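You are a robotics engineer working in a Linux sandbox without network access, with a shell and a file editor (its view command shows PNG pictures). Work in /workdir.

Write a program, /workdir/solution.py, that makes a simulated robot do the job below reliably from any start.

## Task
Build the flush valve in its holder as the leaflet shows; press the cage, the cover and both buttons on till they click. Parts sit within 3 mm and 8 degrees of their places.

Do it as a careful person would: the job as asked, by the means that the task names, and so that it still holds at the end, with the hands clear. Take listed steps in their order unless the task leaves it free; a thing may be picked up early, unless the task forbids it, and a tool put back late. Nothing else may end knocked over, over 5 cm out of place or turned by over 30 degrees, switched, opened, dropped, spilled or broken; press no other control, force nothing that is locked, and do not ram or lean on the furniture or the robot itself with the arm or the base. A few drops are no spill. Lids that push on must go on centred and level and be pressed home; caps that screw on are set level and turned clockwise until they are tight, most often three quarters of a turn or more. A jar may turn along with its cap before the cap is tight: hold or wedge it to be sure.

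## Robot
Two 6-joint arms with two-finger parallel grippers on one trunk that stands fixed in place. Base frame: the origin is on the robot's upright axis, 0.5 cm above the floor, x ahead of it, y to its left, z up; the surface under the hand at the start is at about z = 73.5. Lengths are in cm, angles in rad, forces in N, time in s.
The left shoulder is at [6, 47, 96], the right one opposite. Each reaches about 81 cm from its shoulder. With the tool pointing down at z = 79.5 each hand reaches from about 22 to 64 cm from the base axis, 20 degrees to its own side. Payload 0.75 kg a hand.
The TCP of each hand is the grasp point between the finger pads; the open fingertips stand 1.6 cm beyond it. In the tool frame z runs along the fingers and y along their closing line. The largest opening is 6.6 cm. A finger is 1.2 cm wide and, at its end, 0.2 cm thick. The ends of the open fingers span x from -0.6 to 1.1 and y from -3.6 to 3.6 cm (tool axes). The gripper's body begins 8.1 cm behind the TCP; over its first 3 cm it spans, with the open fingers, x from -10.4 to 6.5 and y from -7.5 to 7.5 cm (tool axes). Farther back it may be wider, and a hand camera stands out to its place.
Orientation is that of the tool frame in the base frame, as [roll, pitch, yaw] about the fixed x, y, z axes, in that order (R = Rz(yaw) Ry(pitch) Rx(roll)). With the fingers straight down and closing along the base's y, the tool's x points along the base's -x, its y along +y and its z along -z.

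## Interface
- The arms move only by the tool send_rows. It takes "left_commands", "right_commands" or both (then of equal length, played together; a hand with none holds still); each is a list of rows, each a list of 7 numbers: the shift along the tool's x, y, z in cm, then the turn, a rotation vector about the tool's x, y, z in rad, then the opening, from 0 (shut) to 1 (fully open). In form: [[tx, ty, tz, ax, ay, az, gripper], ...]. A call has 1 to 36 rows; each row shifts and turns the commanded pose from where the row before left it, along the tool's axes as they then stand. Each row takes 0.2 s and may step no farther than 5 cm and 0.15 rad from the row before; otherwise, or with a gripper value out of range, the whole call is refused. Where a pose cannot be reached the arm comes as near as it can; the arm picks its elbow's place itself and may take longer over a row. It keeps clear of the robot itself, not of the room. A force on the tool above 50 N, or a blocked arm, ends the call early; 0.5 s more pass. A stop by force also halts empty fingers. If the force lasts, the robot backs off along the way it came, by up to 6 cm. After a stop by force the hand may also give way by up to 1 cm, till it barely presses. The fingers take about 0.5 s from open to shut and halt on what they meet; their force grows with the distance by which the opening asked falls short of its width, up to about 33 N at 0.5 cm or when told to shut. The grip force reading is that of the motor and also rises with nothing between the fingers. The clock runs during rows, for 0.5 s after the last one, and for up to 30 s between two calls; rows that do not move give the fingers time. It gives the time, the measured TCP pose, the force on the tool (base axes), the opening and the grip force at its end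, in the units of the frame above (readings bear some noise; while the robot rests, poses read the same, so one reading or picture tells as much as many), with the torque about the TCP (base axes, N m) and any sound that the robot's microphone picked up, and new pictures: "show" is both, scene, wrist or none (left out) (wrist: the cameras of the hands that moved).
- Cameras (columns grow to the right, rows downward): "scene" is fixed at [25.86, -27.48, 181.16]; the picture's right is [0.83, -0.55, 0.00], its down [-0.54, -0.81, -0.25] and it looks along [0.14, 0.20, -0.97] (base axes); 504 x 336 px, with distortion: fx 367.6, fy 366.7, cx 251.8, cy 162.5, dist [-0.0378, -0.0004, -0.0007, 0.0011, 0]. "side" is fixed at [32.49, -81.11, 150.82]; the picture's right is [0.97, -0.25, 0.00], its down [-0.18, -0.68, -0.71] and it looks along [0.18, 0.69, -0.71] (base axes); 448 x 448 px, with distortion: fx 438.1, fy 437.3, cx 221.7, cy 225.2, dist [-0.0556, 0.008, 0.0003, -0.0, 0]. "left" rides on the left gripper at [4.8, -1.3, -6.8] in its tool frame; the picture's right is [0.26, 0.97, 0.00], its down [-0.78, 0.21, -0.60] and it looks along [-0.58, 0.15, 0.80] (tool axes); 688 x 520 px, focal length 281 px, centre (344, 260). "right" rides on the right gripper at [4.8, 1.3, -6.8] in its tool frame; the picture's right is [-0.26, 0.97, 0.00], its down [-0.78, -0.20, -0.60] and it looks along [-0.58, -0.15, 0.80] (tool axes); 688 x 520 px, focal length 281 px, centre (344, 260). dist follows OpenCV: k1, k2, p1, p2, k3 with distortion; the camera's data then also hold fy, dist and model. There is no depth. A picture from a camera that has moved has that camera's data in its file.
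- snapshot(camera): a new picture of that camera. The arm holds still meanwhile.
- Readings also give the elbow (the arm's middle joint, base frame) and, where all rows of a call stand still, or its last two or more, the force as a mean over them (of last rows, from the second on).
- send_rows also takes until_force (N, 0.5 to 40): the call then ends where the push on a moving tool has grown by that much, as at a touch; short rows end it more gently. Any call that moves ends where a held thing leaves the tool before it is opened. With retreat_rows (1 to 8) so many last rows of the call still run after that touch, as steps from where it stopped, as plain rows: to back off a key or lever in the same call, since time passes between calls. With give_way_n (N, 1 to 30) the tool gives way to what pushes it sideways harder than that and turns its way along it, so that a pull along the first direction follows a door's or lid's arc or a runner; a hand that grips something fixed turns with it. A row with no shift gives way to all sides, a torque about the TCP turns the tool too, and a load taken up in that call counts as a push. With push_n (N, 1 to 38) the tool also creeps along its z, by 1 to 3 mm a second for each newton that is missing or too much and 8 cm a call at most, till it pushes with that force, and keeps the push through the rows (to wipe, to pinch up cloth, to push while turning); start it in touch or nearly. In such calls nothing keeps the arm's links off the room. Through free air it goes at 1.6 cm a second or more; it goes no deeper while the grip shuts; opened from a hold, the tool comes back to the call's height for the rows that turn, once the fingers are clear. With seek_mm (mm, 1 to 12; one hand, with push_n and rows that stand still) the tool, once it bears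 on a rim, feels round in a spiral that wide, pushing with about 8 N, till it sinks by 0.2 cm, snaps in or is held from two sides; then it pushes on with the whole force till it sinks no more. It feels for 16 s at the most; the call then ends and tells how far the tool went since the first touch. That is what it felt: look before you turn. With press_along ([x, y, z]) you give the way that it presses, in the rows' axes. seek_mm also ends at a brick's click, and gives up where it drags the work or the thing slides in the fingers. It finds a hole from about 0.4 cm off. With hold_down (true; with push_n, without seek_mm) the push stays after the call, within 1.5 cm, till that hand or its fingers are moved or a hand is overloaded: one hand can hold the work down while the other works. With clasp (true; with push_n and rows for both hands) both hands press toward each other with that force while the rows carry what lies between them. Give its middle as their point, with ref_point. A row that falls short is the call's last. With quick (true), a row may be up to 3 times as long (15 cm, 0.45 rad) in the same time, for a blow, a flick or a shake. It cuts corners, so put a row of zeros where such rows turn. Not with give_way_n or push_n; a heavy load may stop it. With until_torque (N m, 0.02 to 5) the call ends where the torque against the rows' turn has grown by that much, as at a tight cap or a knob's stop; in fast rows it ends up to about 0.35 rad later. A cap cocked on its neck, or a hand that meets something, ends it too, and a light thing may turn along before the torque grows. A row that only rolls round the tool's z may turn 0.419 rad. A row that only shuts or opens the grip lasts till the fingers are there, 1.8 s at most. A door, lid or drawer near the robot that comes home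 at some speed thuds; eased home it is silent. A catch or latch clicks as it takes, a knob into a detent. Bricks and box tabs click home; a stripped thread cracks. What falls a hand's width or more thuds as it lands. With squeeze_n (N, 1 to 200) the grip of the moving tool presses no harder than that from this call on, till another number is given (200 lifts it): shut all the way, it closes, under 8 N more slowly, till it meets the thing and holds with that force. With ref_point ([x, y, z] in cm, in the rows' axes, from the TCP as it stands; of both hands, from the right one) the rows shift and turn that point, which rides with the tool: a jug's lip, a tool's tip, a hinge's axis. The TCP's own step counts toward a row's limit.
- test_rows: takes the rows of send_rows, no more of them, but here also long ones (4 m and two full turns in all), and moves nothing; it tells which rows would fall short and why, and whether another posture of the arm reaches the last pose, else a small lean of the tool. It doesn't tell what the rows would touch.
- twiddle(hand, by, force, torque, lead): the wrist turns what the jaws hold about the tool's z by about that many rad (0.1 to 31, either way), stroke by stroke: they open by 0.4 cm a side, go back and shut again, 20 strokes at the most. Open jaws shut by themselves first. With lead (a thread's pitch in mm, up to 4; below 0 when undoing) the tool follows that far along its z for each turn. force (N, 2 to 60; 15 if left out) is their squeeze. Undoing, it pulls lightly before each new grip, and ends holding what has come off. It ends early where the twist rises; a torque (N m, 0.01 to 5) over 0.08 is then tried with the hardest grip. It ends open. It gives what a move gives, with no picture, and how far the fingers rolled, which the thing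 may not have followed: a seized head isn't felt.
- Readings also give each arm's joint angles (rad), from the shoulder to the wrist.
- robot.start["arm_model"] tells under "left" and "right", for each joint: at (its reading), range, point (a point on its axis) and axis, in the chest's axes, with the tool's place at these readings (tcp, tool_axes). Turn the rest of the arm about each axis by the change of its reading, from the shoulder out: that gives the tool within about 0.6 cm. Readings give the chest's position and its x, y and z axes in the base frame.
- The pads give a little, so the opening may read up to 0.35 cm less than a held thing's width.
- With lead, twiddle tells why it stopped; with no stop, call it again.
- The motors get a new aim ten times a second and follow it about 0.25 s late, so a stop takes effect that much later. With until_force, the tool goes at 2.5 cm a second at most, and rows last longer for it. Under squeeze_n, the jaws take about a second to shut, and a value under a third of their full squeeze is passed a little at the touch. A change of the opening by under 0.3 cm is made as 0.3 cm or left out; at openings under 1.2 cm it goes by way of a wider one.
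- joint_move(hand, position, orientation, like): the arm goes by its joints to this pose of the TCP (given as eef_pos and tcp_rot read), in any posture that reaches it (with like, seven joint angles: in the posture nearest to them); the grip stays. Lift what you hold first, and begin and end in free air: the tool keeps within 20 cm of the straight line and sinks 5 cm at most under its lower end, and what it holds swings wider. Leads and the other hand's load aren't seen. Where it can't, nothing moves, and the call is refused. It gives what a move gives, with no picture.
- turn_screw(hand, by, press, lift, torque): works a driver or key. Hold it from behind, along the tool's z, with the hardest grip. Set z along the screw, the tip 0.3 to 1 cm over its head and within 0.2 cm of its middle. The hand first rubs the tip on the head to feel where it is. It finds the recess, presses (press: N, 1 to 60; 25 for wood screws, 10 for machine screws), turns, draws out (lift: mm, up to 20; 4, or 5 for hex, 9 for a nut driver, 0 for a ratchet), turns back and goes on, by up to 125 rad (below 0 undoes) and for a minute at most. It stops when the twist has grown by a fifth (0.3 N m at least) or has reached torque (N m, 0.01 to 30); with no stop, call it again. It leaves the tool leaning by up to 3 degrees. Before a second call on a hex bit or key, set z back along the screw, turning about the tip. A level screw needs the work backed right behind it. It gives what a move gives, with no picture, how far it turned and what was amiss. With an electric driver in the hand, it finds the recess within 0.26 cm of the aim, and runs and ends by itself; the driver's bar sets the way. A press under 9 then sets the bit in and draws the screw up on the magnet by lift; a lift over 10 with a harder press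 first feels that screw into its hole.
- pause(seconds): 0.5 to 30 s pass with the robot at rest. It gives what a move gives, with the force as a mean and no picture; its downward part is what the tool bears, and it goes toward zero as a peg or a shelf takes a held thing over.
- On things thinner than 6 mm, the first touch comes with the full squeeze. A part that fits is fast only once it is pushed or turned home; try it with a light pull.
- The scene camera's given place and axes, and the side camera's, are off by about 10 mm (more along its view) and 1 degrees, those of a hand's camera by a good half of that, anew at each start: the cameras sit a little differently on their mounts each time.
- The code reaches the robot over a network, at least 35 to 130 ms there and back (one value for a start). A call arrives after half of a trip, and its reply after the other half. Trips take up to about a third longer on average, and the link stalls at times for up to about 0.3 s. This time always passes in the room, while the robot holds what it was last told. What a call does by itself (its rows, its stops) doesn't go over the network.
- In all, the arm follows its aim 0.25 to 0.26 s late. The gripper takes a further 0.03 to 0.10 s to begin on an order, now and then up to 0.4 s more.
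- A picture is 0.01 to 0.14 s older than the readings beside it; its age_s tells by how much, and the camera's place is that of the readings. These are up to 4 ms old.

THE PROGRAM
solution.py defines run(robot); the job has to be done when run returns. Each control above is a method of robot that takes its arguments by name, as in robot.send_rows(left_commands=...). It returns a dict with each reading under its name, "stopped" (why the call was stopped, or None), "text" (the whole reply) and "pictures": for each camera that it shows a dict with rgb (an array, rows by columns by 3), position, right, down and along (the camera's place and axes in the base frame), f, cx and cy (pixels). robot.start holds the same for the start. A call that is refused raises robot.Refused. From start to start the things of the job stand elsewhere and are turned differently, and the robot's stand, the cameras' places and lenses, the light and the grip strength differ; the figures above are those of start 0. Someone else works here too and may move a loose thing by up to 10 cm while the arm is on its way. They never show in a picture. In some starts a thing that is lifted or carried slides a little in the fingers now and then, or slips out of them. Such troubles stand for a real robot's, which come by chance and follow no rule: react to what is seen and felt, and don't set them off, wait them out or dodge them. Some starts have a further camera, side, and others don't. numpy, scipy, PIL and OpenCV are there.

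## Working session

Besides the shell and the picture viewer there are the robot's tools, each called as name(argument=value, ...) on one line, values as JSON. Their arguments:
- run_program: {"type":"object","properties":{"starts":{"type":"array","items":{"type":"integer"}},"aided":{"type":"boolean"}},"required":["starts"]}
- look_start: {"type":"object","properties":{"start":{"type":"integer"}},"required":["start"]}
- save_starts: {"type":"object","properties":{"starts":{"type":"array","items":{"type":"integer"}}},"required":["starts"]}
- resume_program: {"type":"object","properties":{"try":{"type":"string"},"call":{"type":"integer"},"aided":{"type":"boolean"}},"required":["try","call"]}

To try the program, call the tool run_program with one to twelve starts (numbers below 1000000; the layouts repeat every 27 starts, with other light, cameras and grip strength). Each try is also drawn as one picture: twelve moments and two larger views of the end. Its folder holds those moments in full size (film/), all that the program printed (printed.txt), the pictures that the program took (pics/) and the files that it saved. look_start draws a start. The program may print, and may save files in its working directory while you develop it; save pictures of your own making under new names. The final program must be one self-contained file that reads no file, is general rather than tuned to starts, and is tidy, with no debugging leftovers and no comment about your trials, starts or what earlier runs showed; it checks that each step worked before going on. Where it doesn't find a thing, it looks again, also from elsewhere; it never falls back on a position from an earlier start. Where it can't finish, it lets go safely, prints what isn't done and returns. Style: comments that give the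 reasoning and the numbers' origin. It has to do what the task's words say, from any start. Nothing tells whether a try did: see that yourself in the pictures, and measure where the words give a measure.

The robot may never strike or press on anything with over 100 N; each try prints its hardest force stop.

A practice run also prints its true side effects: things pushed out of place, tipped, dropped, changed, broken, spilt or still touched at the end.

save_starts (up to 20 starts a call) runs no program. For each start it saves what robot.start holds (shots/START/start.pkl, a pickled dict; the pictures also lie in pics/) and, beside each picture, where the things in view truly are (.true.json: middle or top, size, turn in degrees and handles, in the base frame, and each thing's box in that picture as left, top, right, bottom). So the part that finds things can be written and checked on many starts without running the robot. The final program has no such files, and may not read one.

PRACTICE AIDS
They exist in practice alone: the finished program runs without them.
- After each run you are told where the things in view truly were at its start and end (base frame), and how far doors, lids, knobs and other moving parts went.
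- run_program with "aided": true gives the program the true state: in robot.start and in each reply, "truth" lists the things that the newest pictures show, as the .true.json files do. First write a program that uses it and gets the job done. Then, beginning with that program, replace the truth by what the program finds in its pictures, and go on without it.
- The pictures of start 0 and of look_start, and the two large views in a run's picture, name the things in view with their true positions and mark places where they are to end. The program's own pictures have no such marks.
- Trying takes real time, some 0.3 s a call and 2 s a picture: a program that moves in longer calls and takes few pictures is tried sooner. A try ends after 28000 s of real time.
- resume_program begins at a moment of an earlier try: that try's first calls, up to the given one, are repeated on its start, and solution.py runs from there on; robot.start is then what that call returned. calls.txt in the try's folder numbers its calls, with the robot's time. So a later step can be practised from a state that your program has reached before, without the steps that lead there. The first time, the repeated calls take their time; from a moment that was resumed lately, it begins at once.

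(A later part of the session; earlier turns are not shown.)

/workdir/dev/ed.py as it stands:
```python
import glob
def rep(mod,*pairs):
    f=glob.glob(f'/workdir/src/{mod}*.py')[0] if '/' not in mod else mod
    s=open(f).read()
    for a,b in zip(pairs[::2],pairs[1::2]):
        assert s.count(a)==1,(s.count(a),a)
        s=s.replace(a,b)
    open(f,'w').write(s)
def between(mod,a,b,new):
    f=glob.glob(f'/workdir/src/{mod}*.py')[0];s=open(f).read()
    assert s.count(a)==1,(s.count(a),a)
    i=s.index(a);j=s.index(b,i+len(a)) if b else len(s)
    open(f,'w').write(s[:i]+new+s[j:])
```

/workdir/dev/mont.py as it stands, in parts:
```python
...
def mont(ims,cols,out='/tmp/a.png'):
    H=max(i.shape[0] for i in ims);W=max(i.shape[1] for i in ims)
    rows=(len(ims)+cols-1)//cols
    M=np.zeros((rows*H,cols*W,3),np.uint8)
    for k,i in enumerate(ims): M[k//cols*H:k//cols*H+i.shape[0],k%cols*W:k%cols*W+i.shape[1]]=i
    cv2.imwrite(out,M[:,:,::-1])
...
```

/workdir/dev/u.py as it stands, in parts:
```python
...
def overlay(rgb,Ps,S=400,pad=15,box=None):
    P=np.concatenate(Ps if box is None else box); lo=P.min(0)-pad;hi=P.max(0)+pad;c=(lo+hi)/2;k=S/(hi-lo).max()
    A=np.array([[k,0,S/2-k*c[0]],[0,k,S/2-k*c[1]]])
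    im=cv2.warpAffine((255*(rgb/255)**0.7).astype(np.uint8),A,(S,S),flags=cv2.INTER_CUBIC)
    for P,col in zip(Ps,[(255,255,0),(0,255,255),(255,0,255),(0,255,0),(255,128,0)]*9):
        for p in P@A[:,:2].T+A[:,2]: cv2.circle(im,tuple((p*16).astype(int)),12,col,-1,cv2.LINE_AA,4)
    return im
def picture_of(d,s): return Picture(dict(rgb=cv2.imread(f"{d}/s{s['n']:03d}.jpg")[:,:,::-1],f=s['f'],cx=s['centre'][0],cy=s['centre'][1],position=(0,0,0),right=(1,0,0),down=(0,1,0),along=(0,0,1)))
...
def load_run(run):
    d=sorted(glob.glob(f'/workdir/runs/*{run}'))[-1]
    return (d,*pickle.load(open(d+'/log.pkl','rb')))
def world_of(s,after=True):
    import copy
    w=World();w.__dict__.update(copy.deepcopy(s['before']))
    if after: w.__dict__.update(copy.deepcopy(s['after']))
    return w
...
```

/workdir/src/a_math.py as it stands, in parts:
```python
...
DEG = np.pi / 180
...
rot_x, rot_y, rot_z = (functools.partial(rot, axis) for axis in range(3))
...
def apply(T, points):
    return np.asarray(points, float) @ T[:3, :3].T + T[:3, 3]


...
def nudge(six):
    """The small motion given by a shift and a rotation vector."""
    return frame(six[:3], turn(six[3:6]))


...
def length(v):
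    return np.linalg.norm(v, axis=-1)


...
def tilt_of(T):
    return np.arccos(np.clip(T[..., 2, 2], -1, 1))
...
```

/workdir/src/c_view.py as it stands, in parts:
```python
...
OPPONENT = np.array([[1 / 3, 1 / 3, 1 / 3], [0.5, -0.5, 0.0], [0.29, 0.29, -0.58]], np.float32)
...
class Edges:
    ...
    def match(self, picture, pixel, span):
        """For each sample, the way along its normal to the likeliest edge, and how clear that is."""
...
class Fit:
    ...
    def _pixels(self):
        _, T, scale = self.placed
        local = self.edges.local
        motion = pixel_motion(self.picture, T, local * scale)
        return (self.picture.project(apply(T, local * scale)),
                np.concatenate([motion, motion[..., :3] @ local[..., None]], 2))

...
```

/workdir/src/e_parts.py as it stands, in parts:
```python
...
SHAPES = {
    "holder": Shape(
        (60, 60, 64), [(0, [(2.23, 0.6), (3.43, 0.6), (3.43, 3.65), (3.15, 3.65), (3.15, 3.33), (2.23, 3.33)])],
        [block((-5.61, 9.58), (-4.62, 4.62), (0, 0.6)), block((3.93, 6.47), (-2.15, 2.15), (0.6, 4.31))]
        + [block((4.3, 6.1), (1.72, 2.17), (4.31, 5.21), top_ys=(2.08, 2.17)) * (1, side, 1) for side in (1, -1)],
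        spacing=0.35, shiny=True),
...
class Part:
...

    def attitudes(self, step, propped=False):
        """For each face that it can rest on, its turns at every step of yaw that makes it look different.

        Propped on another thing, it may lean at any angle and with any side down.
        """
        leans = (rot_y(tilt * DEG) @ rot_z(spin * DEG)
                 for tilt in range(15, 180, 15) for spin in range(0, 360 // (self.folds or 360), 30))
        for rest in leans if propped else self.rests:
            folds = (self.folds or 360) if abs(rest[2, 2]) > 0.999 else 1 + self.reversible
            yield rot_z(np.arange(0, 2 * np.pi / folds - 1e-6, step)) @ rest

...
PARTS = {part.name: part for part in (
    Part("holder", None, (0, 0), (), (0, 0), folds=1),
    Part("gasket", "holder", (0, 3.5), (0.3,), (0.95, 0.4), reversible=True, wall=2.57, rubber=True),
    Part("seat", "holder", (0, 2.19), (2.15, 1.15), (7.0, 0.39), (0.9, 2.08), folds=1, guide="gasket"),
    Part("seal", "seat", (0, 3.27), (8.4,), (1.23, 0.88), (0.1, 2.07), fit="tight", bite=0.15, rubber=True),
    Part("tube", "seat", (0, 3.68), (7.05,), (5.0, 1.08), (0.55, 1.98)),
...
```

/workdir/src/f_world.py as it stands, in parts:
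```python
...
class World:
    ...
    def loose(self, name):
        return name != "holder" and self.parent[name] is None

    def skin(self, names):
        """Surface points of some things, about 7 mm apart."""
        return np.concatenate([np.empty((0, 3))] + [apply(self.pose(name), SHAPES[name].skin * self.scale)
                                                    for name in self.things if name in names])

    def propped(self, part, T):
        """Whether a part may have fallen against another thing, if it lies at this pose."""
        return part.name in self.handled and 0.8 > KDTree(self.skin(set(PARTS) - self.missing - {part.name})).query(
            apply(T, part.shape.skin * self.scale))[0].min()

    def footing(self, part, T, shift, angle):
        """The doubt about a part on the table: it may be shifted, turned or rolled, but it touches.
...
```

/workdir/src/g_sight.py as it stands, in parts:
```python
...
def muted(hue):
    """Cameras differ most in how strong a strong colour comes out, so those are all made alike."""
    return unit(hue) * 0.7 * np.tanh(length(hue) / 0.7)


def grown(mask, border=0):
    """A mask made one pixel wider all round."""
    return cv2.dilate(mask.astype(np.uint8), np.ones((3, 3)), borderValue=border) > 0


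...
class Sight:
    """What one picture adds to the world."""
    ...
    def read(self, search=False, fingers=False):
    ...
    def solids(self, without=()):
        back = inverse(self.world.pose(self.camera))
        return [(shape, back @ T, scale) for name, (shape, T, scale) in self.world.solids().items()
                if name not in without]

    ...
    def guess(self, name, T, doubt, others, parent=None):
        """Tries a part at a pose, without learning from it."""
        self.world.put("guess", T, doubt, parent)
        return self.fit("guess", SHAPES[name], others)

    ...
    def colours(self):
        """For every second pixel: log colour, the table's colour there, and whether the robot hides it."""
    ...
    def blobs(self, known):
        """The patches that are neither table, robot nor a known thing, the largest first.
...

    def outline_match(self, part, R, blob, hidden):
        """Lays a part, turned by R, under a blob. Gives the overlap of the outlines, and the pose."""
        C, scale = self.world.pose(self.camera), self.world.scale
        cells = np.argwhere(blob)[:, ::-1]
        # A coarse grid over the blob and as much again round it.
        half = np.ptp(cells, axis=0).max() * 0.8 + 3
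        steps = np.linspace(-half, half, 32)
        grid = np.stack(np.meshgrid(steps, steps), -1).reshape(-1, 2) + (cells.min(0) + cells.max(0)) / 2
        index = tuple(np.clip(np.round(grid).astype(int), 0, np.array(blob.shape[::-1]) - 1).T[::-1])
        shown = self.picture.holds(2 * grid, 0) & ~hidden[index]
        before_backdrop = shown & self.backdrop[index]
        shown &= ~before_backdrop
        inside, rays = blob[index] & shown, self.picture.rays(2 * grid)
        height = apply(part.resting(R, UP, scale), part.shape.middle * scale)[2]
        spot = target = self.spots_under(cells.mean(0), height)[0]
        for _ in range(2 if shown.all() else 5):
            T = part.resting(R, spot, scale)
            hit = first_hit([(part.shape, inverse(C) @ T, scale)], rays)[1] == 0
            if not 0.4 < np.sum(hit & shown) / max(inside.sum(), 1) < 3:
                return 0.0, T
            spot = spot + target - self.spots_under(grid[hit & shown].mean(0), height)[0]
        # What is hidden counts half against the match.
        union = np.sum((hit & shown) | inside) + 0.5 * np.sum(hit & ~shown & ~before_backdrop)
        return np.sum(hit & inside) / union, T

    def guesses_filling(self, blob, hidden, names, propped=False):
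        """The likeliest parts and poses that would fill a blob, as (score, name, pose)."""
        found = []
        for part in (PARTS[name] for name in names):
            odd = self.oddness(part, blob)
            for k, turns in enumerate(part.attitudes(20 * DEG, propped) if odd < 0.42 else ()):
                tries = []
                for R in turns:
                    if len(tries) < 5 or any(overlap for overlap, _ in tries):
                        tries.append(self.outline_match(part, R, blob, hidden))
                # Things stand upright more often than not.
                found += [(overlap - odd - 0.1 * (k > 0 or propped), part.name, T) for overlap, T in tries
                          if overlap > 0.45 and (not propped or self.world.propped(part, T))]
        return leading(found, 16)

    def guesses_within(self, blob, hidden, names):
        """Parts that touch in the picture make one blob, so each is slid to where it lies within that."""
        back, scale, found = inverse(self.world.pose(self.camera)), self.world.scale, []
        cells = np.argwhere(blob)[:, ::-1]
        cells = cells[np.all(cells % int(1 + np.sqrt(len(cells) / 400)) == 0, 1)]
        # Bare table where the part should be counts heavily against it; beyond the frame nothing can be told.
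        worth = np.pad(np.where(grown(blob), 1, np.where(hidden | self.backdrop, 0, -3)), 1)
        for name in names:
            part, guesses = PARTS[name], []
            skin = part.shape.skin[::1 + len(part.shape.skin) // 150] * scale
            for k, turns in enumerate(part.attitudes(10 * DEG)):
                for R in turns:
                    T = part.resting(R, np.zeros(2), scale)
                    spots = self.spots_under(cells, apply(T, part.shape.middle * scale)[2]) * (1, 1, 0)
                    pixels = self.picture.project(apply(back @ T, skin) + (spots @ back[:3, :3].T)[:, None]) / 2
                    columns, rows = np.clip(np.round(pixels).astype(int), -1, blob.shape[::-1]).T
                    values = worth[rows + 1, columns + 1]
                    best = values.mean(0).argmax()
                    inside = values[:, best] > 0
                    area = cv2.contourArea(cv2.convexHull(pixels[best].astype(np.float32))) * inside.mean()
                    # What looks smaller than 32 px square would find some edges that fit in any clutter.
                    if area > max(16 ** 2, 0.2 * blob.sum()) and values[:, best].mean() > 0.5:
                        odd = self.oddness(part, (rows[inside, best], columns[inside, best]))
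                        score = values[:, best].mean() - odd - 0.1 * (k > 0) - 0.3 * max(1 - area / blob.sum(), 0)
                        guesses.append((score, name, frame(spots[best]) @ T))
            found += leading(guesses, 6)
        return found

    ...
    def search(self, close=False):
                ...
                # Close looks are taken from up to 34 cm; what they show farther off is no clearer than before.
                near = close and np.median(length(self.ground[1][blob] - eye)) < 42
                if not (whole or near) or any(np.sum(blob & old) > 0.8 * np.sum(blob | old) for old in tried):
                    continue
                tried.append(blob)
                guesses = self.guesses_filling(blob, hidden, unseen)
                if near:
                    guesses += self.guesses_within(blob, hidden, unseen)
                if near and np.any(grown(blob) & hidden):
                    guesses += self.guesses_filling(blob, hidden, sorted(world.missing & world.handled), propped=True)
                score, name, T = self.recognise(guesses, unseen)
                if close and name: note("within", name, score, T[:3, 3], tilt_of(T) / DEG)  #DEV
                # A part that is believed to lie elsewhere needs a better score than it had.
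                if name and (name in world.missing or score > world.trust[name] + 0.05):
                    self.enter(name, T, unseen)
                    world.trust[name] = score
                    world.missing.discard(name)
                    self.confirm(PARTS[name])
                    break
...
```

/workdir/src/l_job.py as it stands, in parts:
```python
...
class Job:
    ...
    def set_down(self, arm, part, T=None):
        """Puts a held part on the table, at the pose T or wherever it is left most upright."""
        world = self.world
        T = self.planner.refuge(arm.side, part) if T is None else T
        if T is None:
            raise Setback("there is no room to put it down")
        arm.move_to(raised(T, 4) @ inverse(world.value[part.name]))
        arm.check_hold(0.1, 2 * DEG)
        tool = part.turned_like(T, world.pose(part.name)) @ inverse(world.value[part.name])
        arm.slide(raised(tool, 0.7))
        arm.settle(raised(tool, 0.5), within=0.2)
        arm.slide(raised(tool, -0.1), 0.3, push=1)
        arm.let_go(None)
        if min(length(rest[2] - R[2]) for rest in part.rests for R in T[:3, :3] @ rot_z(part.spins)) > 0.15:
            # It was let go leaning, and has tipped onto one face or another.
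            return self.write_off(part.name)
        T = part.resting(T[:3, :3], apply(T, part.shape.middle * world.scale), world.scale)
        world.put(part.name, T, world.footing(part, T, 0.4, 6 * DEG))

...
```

View /tmp/a.png

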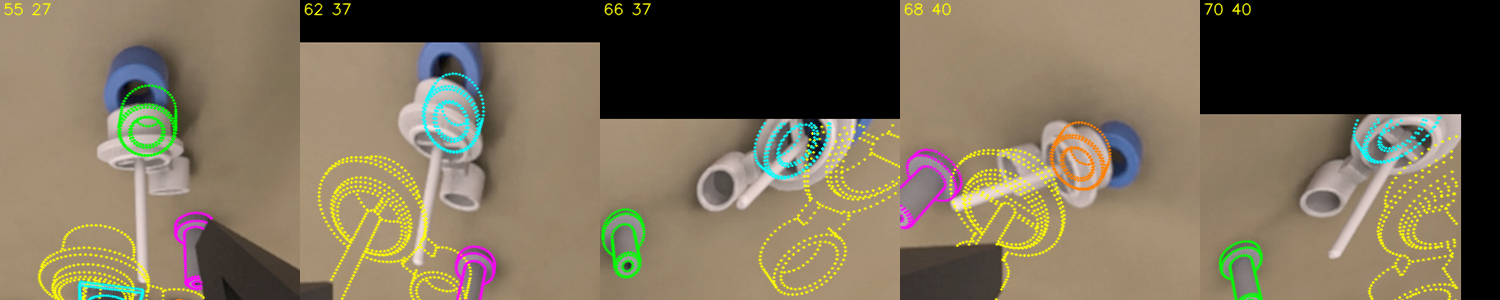

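```bash
cd /workdir && cat > /tmp/m.py <<'E'
import glob,re,collections,numpy as np,pickle,sys
sys.path[:0]=['/workdir/src']
D=collections.defaultdict(list);H=[]
for f in sorted(glob.glob('/workdir/runs/0[34]*/log.txt')):
    p=None;errs=[]
    for l in open(f):
        w=re.sub(r'[\[\],]',' ',l).split()
        if len(w)<3: continue
        if w[1]=='==': p=w[2]
        if w[1]=='placed': D[p].append((max(float(w[2]),float(w[3])),f[14:26],w[0]))
        if w[1]=='error' and p=='seat' and float(w[10])>22: errs.append(int(w[0]))
    if f[14:17]>='034':
        S=pickle.load(open(f[:-3]+'pkl','rb'))[0]
        for c in errs:
            v=[s['sup'].get('gasket',(0,0,0)) for s in S if s['call'] in (c-1,c)]
            H.append((round(float(max([x[0]-.004*x[1]**2 for x in v if x[2]>30]+[0])),2),f[14:26],c))
for p,v in D.items():
    v.sort();print(p,len(v),np.percentile([x[0] for x in v],[1,5,50]).round(1),v[:4] if p!='gasket' else [x for x in v if '413' not in x[1]][:5])
print(sorted(x[0] for x in D['gasket'] if '413' in x[1]))
H.sort();print(len(H),[h for h in H if '408' not in h[1]][:8]);print(np.percentile([h[0] for h in H if '408' in h[1] and h[2]>80],[0,50,90,100]))
E
dev/py /tmp/m.py
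```

```text
gasket 93 [6.1 6.3 7.7] [(6.1, '034_start305', '82'), (6.2, '038_start104', '47'), (6.2, '039_start394', '52'), (6.3, '038_start23/', '47'), (6.3, '038_start50/', '55')]
seat 82 [6.2 7.1 7.7] [(3.0, '040_start406', '142'), (6.9, '035_start327', '99'), (6.9, '040_start405', '94'), (7.0, '035_start324', '102')]
seal 120 [6.7 7.4 8.5] [(4.9, '039_start400', '170'), (6.7, '034_start303', '173'), (6.8, '033_start274', '198'), (7.0, '035_start324', '153')]
tube 80 [7.  7.2 8.1] [(7.0, '033_start273', '183'), (7.0, '038_start14/', '190'), (7.1, '031_start226', '201'), (7.2, '035_start332', '278')]
green 80 [7.6 7.7 8.2] [(7.4, '040_start414', '368'), (7.6, '034_start302', '293'), (7.6, '035_start324', '233'), (7.7, '033_start271', '281')]
blue 80 [7.8 7.9 8.3] [(7.7, '031_start226', '281'), (7.8, '032_start252', '262'), (7.8, '033_start280', '286'), (7.8, '038_start77/', '289')]
cage 91 [5.6 6.8 7.7] [(2.5, '031_start243', '351'), (6.0, '040_start413', '1121'), (6.3, '038_start14/', '340'), (6.4, '040_start409', '383')]
pipe 154 [6.8 7.2 8.5] [(6.6, '034_start303', '406'), (6.8, '033_start280', '402'), (6.8, '035_start327', '426'), (7.0, '031_start226', '372')]
cover 79 [6.2 6.6 7.5] [(6.2, '038_start50/', '597'), (6.2, '038_start77/', '515'), (6.2, '038_start77/', '535'), (6.4, '035_start327', '496')]
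funnel 76 [6.8 8.6 9. ] [(4.2, '033_start243', '558'), (7.6, '035_start328', '481'), (8.2, '032_start252', '464'), (8.6, '033_start274', '532')]
big 89 [6.  6.8 7.6] [(2.0, '031_start229', '685'), (6.6, '040_start410', '575'), (6.7, '035_start328', '516'), (6.8, '031_start229', '611')]
small 95 [6.7 7.  7.7] [(6.7, '035_start326', '633'), (6.7, '035_start329', '694'), (6.8, '035_start324', '600'), (6.9, '035_start327', '650')]
[5.6, 7.2]
279 [(0.54, '038_start50/', 87), (0.6, '038_start14/', 71), (0.61, '038_start14/', 76), (0.61, '040_start411', 154), (0.65, '034_start305', 97), (0.65, '034_start305', 101), (0.65, '035_start327', 67), (0.65, '038_start50/', 91)]
[0.28 0.43 0.48 0.53]
```

```bash
cd /workdir && cat > /tmp/m.py <<'E'
import glob,re,collections,numpy as np,pickle,sys
D=collections.defaultdict(list);I=[]
for f in sorted(glob.glob('/workdir/runs/0[34]*/log.txt')):
    p=None;errs=[]
    for l in open(f):
        w=re.sub(r'[\[\],]',' ',l).split()
        if len(w)<3: continue
        if w[1]=='==': p=w[2]
        if w[1]=='placed': D[p].append((*sorted((float(w[2]),float(w[3]))),f[14:26],w[0]))
        if w[1]=='inspect' and w[2]=='funnel': I.append(l[l.index('['):l.index(']')+1])
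for p,v in D.items():
    v.sort();print(p,len(v),np.percentile([x[0] for x in v],[1,5,50]).round(1),v[:4])
print(*I[-40:])
E
dev/py /tmp/m.py
```

```text
gasket 93 [2.7 4.3 7. ] [(0.0, 5.6, '040_start413', '94'), (2.9, 7.1, '032_start243', '49'), (3.1, 6.1, '034_start305', '82'), (4.1, 6.2, '038_start104', '47')]
seat 82 [4.9 6.5 7.2] [(0.0, 3.0, '040_start406', '142'), (6.1, 6.9, '035_start327', '99'), (6.2, 7.0, '035_start324', '102'), (6.3, 7.7, '035_start325', '117')]
seal 120 [3.3 5.1 7.6] [(0.0, 4.9, '039_start400', '170'), (3.2, 7.8, '038_start50/', '267'), (3.6, 6.8, '033_start274', '198'), (3.9, 7.1, '034_start304', '198')]
tube 80 [5.  5.6 6.9] [(4.6, 7.9, '032_start254', '225'), (5.1, 7.4, '034_start303', '219'), (5.6, 7.5, '034_start304', '239'), (5.6, 7.5, '035_start329', '190')]
green 80 [6.7 7.  7.8] [(6.6, 7.7, '040_start410', '285'), (6.7, 7.7, '034_start306', '227'), (6.7, 8.1, '035_start325', '300'), (6.7, 8.5, '032_start253', '229')]
blue 80 [7.  7.1 7.9] [(6.9, 7.7, '031_start226', '281'), (7.0, 8.2, '034_start306', '266'), (7.0, 8.2, '040_start405', '339'), (7.0, 8.6, '035_start330', '355')]
cage 91 [3.2 5.5 6.6] [(0.0, 2.5, '031_start243', '351'), (3.5, 6.4, '040_start409', '383'), (3.8, 7.5, '035_start332', '434'), (5.3, 7.5, '033_start278', '466')]
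pipe 154 [4.9 6.  7. ] [(3.5, 7.8, '033_start243', '411'), (4.8, 8.1, '032_start229', '728'), (5.0, 8.2, '032_start229', '687'), (5.1, 8.5, '032_start253', '427')]
cover 79 [0.  5.4 6.9] [(0.0, 6.4, '035_start327', '496'), (0.0, 6.6, '033_start273', '438'), (5.0, 6.2, '038_start50/', '597'), (5.0, 6.2, '038_start77/', '515')]
funnel 76 [0.  7.1 8.7] [(0.0, 8.2, '032_start252', '464'), (0.0, 8.7, '034_start306', '498'), (1.3, 4.2, '033_start243', '558'), (6.2, 7.6, '035_start328', '481')]
big 89 [0.  2.3 6.8] [(0.0, 2.0, '031_start229', '685'), (0.0, 7.3, '033_start273', '512'), (0.0, 7.4, '035_start327', '562'), (0.0, 7.4, '039_start392', '557')]
small 95 [5.  5.7 7. ] [(4.4, 7.2, '035_start326', '666'), (5.0, 7.7, '034_start298', '825'), (5.4, 8.8, '034_start298', '801'), (5.5, 8.2, '033_start243', '767')]
[9.2] [9.1] [8.8] [8.7] [8.7] [9. 8.8] [8.6] [8.7] [8.8] [8.9] [9.3] [9.2 8.8] [8.9 8.5] [8.5] [8.5 8.4] [9.2] [8.9 8.7] [8.6] [8.7 8.6] [9. 9.] [9.1 8.6] [8.6] [9.1 8.9] [9.4] [9.2] [8.4] [9.] [9.1] [8.6] [9.1 8.8] [9.] [9.2 8.6] [8.9] [9.3] [9.1] [9.] [8.9] [9.] [8.9] [8.9]
```

```bash
cd /workdir && cat > /tmp/e.py <<'E'
from ed import *
rep('e_parts',
'''    def attitudes(self, step, propped=False):
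''','''    def at_rest(self, T):
        """Whether a pose is within some 8 degrees of lying on one of those faces."""
        return length(np.array(self.rests)[:, None, 2] - T[2, :3] @ rot_z(self.spins)).min() < 0.15

    def attitudes(self, step, propped=False):
''')
rep('f_world',
'''        return part.name in self.handled and 0.8 > KDTree(self.skin(set(PARTS) - self.missing - {part.name})).query(
            apply(T, part.shape.skin * self.scale))[0].min()
''','''        if part.name not in self.handled:
            return False
        others = KDTree(self.skin(set(PARTS) - self.missing - {part.name}))
        return not part.at_rest(T) or others.query(apply(T, part.shape.skin * self.scale))[0].min() < 0.8
''')
rep('g_sight',
'''                found += [(overlap - odd - 0.1 * (k > 0 or propped), part.name, T) for overlap, T in tries
                          if overlap > 0.45 and (not propped or self.world.propped(part, T))]
''','''                unlikely = odd + 0.1 * (k > 0 or propped)
                found += [(overlap - unlikely, part.name, T) for overlap, T in tries if overlap > 0.45]
''',
'''                if near and np.any(grown(blob) & hidden):
''','''                if near and whole:
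''',
'''    def outline_match(self, part, R, blob, hidden):
''','''    def outline_match(self, part, R, blob, hidden, propped):
''',
'''self.outline_match(part, R, blob, hidden))''','''self.outline_match(part, R, blob, hidden, propped))''',
'''        # What is hidden counts half against the match.
        union = np.sum((hit & shown) | inside) + 0.5 * np.sum(hit & ~shown & ~before_backdrop)
''','''        # What is hidden counts half against the match; but a part is bound to overlap what it leans on.
        union = np.sum((hit & shown) | inside) + (0.1 if propped else 0.5) * np.sum(hit & ~shown & ~before_backdrop)
''')
rep('l_job',
'''        if min(length(rest[2] - R[2]) for rest in part.rests for R in T[:3, :3] @ rot_z(part.spins)) > 0.15:
''','''        if not part.at_rest(T):
''')
E
dev/py /tmp/e.py;  dev/py dev/why.py 040_start413 gasket 33 34 51 45 & dev/py dev/why.py 040_start406 seat 55 72 62 > /tmp/o; wait; cat /tmp/o
```

```text
33 {'gasket'}
   [(255, True, array([57., 18.]), 0.15)]
    0.88 gasket 0.37 0.7 0.72 170 135 152 [56.9 19.4  2.2]
    0.67 gasket 0.33 0.51 0.52 161 135 144 [56.9 19.2  2.2]
    0.58 gasket 0.33 0.41 0.44 148 75 68 [56.9 19.5  1.9]
    -- 4
   {'gasket'} 2
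34 {'gasket'}
   [(133, True, array([58., 19.]), 0.17)]
    0.98 gasket 0.47 0.74 0.75 130 165 155 [57.2 19.6  1.6]
    0.96 gasket 0.47 0.73 0.74 132 165 154 [57.1 19.6  1.7]
    0.92 gasket 0.35 0.75 0.76 137 150 154 [56.8 19.2  2.2]
    -- 11
  note within gasket 0.98 [57.2  19.63  1.45] 165.0
   set() 3
51 {'gasket'}
   [(259, True, array([57., 18.]), 0.15)]
    0.98 gasket 0.39 0.79 0.82 173 135 154 [57.  19.4  2. ]
    0.91 gasket 0.36 0.72 0.73 171 150 154 [57.  19.4  1.8]
    0.82 gasket 0.31 0.66 0.67 171 150 154 [57.  19.4  1.8]
    -- 4
  note within gasket 0.98 [56.7  19.17  2.51] 135.0
   set() 2
45 {'gasket'}
   [(125, True, array([58., 18.]), 0.15)]
    0.84 gasket 0.3 0.69 0.69 134 150 152 [56.9 19.3  2.1]
    0.83 gasket 0.31 0.67 0.69 109 0 23 [57.4 19.8  0.2]
    0.8 gasket 0.32 0.64 0.66 143 135 152 [56.6 19.3  2.6]
    -- 11
   {'gasket'} 2
55 {'seat'}
   [(2029, True, array([48., 31.]), 0.07)]
    0.79 blue float 0.52 0.53 0.54 203 0 0 [46.6 34.9  0. ]
    0.69 seat 0.85 0.26 0.3 468 0 1 [47.8 31.5 -0. ]
    0.67 seat 0.79 0.28 0.3 430 0 0 [48.2 29.7  0. ]
    -- 40
   {'blue float', 'seat'} 18
72 {'blue float', 'seat'}
   [(1967, True, array([48., 31.]), 0.07), (85, False, array([18., 27.]), 0.54)]
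    0.73 seat 0.47 0.5 0.52 316 30 34 [47.  33.2  2. ]
    0.66 seat 0.59 0.36 0.41 411 25 25 [46.9 32.7  0.9]
    0.66 blue float 0.33 0.49 0.5 201 0 0 [46.5 34.9  0. ]
    -- 39
   {'blue float', 'seat'} 17
62 {'blue float', 'seat'}
   [(1534, True, array([48., 31.]), 0.07), (161, False, array([88., 27.]), 0.1)]
    0.8 seat 0.75 0.43 0.47 377 25 25 [46.9 32.7  0.8]
    0.69 seat 0.74 0.32 0.32 424 0 0 [48.3 30.2  0. ]
    0.68 seat 0.77 0.29 0.31 419 0 0 [48.3 30.3  0. ]
    -- 38
   {'blue float', 'seat'} 19
```

```bash
cd /workdir && cat > /tmp/m.py <<'E'
from u import *
d,S,C=load_run('040_start406');t=S[60]['truth']['valve seat'];print(t)
part=PARTS['seat'];print([round(tilt_of(R)/DEG) for R in part.rests])
rng=np.random.default_rng(0);sgs=[]
for n in (55,72,62):
    s=S[n];w=world_of(s,False);sg=Sight(w,picture_of(d,s),s['camera'].split()[0]);sg.read();sgs.append(sg)
    b,h,wh=sg.blobs([x for x in w.things if x in sg.seen or not w.loose(x)])[0]
    G=sg.guesses_filling(b,h,['seat'],True)+sg.guesses_filling(b,h,['seat']);others=sg.solids(w.missing|{'seat'});o=[]
    for score,name,T in G:
        ms=[]
        for k in range(3):
            f=sg.guess(name,T,w.footing(part,T,0.6,12*DEG),others);T=T@nudge(f.step);ms.append(f.merit)
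        o.append((round(ms[-1],2),round(score,2),np.round(ms,2),round(tilt_of(T)/DEG),T))
    o.sort(key=lambda x:-x[0]);print(n)
    for x in o[:4]: print('  ',*x[:4],x[4][:3,3],x[4][:3,2],x[4][:3,0])
    sg.best=sg.guess(name,o[0][4],w.footing(part,T,0.6,12*DEG),others)
mont([overlay(s.picture.rgb,[s.best._pixels()[0]],400,25) for s in sgs],3)
E
dev/py /tmp/m.py
```

```text
{'name': 'valve seat', 'centre': [49.0, 28.2, 79.4], 'size': [9.6, 5.7, 11.5], 'yaw': -48.0, 'tilt': 39, 'foot_top_z': [71.5, 87.3]}
[0, 106, 106, 90, 90, 68, 68, 25, 30, 30, 42, 42, 106, 106, 106, 68]
55
   0.4 0.46 [0.33 0.4  0.4 ] 19 [46.98 32.62  1.24] [ 0.14 -0.3   0.94] [-0.17  0.93  0.32]
   0.35 0.47 [0.33 0.34 0.35] 111 [46.86 36.15  8.28] [ 0.16 -0.92 -0.35] [-0.17  0.33 -0.93]
   0.33 0.44 [0.3  0.33 0.33] 17 [46.58 34.22  0.36] [ 0.14 -0.26  0.96] [ 0.57 -0.77 -0.29]
   0.32 0.43 [0.29 0.32 0.32] 104 [46.9  34.43  3.53] [ 0.17 -0.95 -0.25] [ 0.54 -0.12  0.84]
72
   0.53 0.47 [0.49 0.53 0.53] 34 [47.   33.31  2.17] [ 0.18 -0.53  0.83] [-0.06  0.84  0.55]
   0.5 0.45 [0.47 0.5  0.5 ] 47 [47.   33.83  2.79] [ 0.18 -0.71  0.68] [ 0.22 -0.65 -0.73]
   0.46 0.52 [0.33 0.44 0.46] 27 [46.89 32.77  1.2 ] [ 0.18 -0.42  0.89] [-0.09  0.89  0.44]
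   0.46 0.44 [0.38 0.44 0.46] 27 [46.86 32.64  0.99] [ 0.18 -0.42  0.89] [-0.09  0.9   0.44]
62
   0.53 0.51 [0.35 0.43 0.53] 31 [46.98 33.    1.48] [ 0.18 -0.49  0.85] [ 0.34 -0.79 -0.52]
   0.45 0.53 [0.45 0.44 0.45] 104 [47.01 33.98  3.45] [ 0.15 -0.96 -0.24] [ 0.53 -0.13  0.84]
   0.44 0.54 [0.39 0.43 0.44] 104 [47.03 33.97  3.4 ] [ 0.14 -0.96 -0.24] [ 0.38 -0.17  0.91]
   0.43 0.51 [0.33 0.33 0.43] 26 [47.16 32.47  0.89] [ 0.14 -0.41  0.9 ] [-0.13  0.9   0.42]
```

View /tmp/a.png

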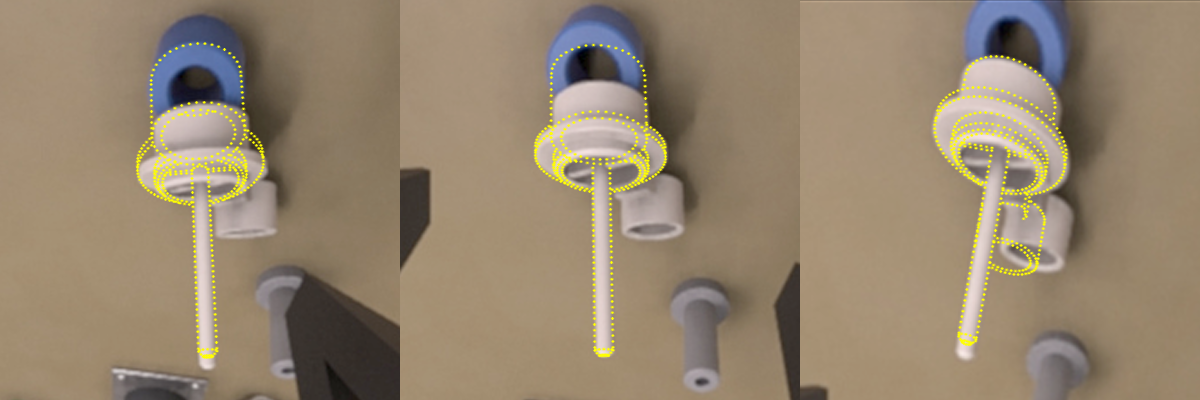

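```bash
cd /workdir && cat > /tmp/e.py <<'E'
from ed import *
rep('g_sight',
'''np.tanh(length(hue) / 0.7)''','''np.tanh(length(hue) / 0.7)[..., None]''',
'''                    guesses += self.guesses_filling(blob, hidden, sorted(world.missing & world.handled), propped=True)
''','''                    guesses += self.guesses_propped(blob, hidden)
''',
'''    def guesses_within(self, blob, hidden, names):
''','''    def guesses_propped(self, blob, hidden):
        """A part that fell may lean on another thing; whatever in the blob has another hue is taken for that."""
        hues, found = muted(self.colours[0][..., 1:]), []
        for name in sorted(self.world.missing & self.world.handled):
            prop = blob & (length(hues - muted(OPPONENT[1:] @ SHAPES[name].colour)) > 0.3)
            if prop.sum() < 0.8 * blob.sum():
                found += self.guesses_filling(blob & ~prop, hidden | prop, [name], propped=True)
        return found

    def guesses_within(self, blob, hidden, names):
''')
E
dev/py /tmp/e.py;  (dev/py dev/why.py 040_start413 gasket 33 34 51; dev/py dev/why.py 039_start400 seal 63 64 81 82) | grep -v "^    0\.[0-8]" & dev/py dev/why.py 040_start406 seat 55 72 62 76 > /tmp/o; wait; cat /tmp/o
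```

```text
33 {'gasket'}
   [(255, True, array([57., 18.]), 0.15)]
    -- 4
   {'gasket'} 2
34 {'gasket'}
   [(133, True, array([58., 19.]), 0.17)]
    0.98 gasket 0.47 0.74 0.75 130 165 155 [57.2 19.6  1.6]
    0.96 gasket 0.47 0.73 0.74 132 165 154 [57.1 19.6  1.7]
    0.92 gasket 0.35 0.75 0.76 137 150 154 [56.8 19.2  2.2]
    -- 11
  note within gasket 0.98 [57.2  19.63  1.45] 165.0
   set() 4
51 {'gasket'}
   [(259, True, array([57., 18.]), 0.15)]
    0.98 gasket 0.39 0.79 0.82 173 135 154 [57.  19.4  2. ]
    0.91 gasket 0.36 0.72 0.73 171 150 154 [57.  19.4  1.8]
    -- 4
  note within gasket 0.98 [56.7  19.17  2.51] 135.0
   set() 2
63 {'seal'}
   [(490, True, array([60., -5.]), 0.18)]
    1.18 seal 0.69 0.84 0.84 126 30 33 [59.  -5.2  1. ]
    1.18 seal 0.69 0.84 0.84 79 150 147 [58.9 -5.1  1.4]
    1.15 seal 0.61 0.84 0.84 125 30 33 [59.1 -5.2  1. ]
    -- 26
  note within seal 1.18 [59.06 -5.2   1.  ] 30.0
   set() 3
64 {'seal'}
   [(224, True, array([59., -6.]), 0.23)]
    1.11 seal 0.54 0.84 0.85 81 105 112 [58.7 -4.1  1.9]
    1.1 seal 0.5 0.85 0.85 83 105 112 [58.7 -4.1  2. ]
    1.1 seal 0.5 0.85 0.85 78 150 146 [58.9 -4.8  1.5]
    -- 16
  note within seal 1.07 [59.05 -5.27  1.  ] 30.0
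   set() 2
81 {'seal'}
   [(209, True, array([59., -4.]), 0.17)]
    1.15 seal 0.6 0.85 0.85 119 30 33 [59.1 -5.2  1.1]
    1.14 seal 0.6 0.84 0.84 75 150 147 [59.  -5.1  1.4]
    1.12 seal 0.55 0.85 0.85 119 30 33 [59.1 -5.2  1.1]
    -- 17
  note within seal 1.15 [59.08 -5.26  1.  ] 30.0
   set() 2
82 {'seal'}
   [(415, True, array([60., -6.]), 0.16)]
    1.14 seal 0.68 0.8 0.8 127 30 32 [59.1 -5.2  1. ]
    1.13 seal 0.66 0.8 0.8 126 30 32 [59.1 -5.3  1. ]
    1.11 seal 0.68 0.77 0.77 78 150 149 [58.9 -5.1  1.4]
    -- 26
  note within seal 1.14 [59.12 -5.27  1.  ] 30.0
   set() 3
55 {'seat'}
   [(2029, True, array([48., 31.]), 0.07)]
    0.79 blue float 0.52 0.53 0.54 203 0 0 [46.6 34.9  0. ]
    0.73 seat 0.46 0.5 0.52 255 30 32 [47.1 33.   1.7]
    0.7 seat 0.49 0.46 0.5 301 45 49 [47.  34.5  4. ]
    -- 40
   {'seat', 'blue float'} 21
72 {'seat', 'blue float'}
   [(1967, True, array([48., 31.]), 0.07), (85, False, array([18., 27.]), 0.54)]
    0.71 seat 0.52 0.45 0.49 280 90 91 [47.1 34.5  3.9]
    0.66 seat 0.59 0.36 0.41 411 25 25 [46.9 32.7  0.9]
    0.66 seat 0.5 0.41 0.47 309 60 62 [47.  34.7  3.4]
    -- 39
   {'seat', 'blue float'} 20
62 {'seat', 'blue float'}
   [(1534, True, array([48., 31.]), 0.07), (161, False, array([88., 27.]), 0.1)]
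    0.8 seat 0.75 0.43 0.47 377 25 25 [46.9 32.7  0.8]
    0.76 seat 0.51 0.51 0.55 299 30 36 [47.  33.2  1.8]
    0.72 seat 0.58 0.43 0.49 258 105 104 [47.  34.   3.4]
    -- 38
   {'seat', 'blue float'} 20
76 {'seat', 'blue float'}
   [(1027, True, array([50., 31.]), 0.07)]
    0.56 seat 0.6 0.26 0.28 394 0 0 [46.2 35.5 -0. ]
    0.56 seat 0.56 0.28 0.29 405 68 68 [50.1 31.4  1.9]
    0.55 seat 0.55 0.28 0.3 302 0 0 [47.3 33.  -0. ]
    -- 16
   {'seat', 'blue float'} 4
```

```bash
cd /workdir && cat > /tmp/m.py <<'E'
from u import *
d,S,C=load_run('040_start406')
part=PARTS['seat'];sgs=[]
for n in (55,72,62):
    s=S[n];w=world_of(s,False);sg=Sight(w,picture_of(d,s),s['camera'].split()[0]);sg.read();sgs.append(sg)
    b,h,wh=sg.blobs([x for x in w.things if x in sg.seen or not w.loose(x)])[0]
    prop=b&(length(muted(sg.colours[0][..., 1:]) - muted(OPPONENT[1:] @ SHAPES['seat'].colour)) > 0.3)
    others=sg.solids(w.missing|{'seat'});o=[]
    for tilt in (30,45):
      for yaw in (280,300):
        for spin in range(-90,91,30):
            ov,T=sg.outline_match(part,rot_z(yaw*DEG)@rot_y(tilt*DEG)@rot_z(spin*DEG),b&~prop,h|prop,True)
            ms=[]
            for k in range(2):
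                f=sg.guess('seat',T,w.footing(part,T,0.3,12*DEG),others);T=T@nudge(f.step);ms.append(f.merit)
            o.append((round(ms[-1],2),round(ov,2),np.round(ms,2),tilt,yaw,spin,round(tilt_of(T)/DEG),T))
    o.sort(key=lambda x:-x[0]);print(n,b.sum(),prop.sum())
    for x in o[:4]: print('  ',*x[:7],x[7][:3,3])
    sg.best=sg.guess('seat',o[0][7],w.footing(part,T,0.6,12*DEG),others);sg.m=(b&~prop)
mont([overlay(s.picture.rgb,[s.best._pixels()[0],2.*np.argwhere(s.m&grown(~s.m))[:,::-1]],400,25) for s in sgs],3)
E
dev/py /tmp/m.py
```

```text
55 2029 375
   0.55 0.65 [0.46 0.55] 45 280 30 40 [46.94 33.77  2.54]
   0.53 0.37 [0.33 0.53] 30 280 -60 37 [47.   33.42  2.28]
   0.52 0.29 [0.44 0.52] 30 300 90 37 [47.   33.38  2.21]
   0.5 0.61 [0.39 0.5 ] 45 280 0 49 [46.92 34.37  3.36]
72 1967 270
   0.51 0.29 [0.4  0.51] 30 300 90 37 [46.96 33.32  2.04]
   0.51 0.62 [0.47 0.51] 45 280 30 45 [47.02 33.7   2.8 ]
   0.5 0.65 [0.41 0.5 ] 45 280 0 47 [47.01 33.89  2.95]
   0.47 0.61 [0.31 0.47] 30 300 30 31 [46.76 32.75  1.15]
62 1534 197
   0.62 0.64 [0.52 0.62] 45 280 0 39 [47.01 33.42  2.19]
   0.61 0.48 [0.54 0.61] 45 280 -30 38 [47.04 33.43  2.27]
   0.56 0.6 [0.5  0.56] 45 280 30 43 [47.05 33.78  3.18]
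   0.56 0.52 [0.44 0.56] 45 300 30 38 [47.01 33.34  2.08]
```

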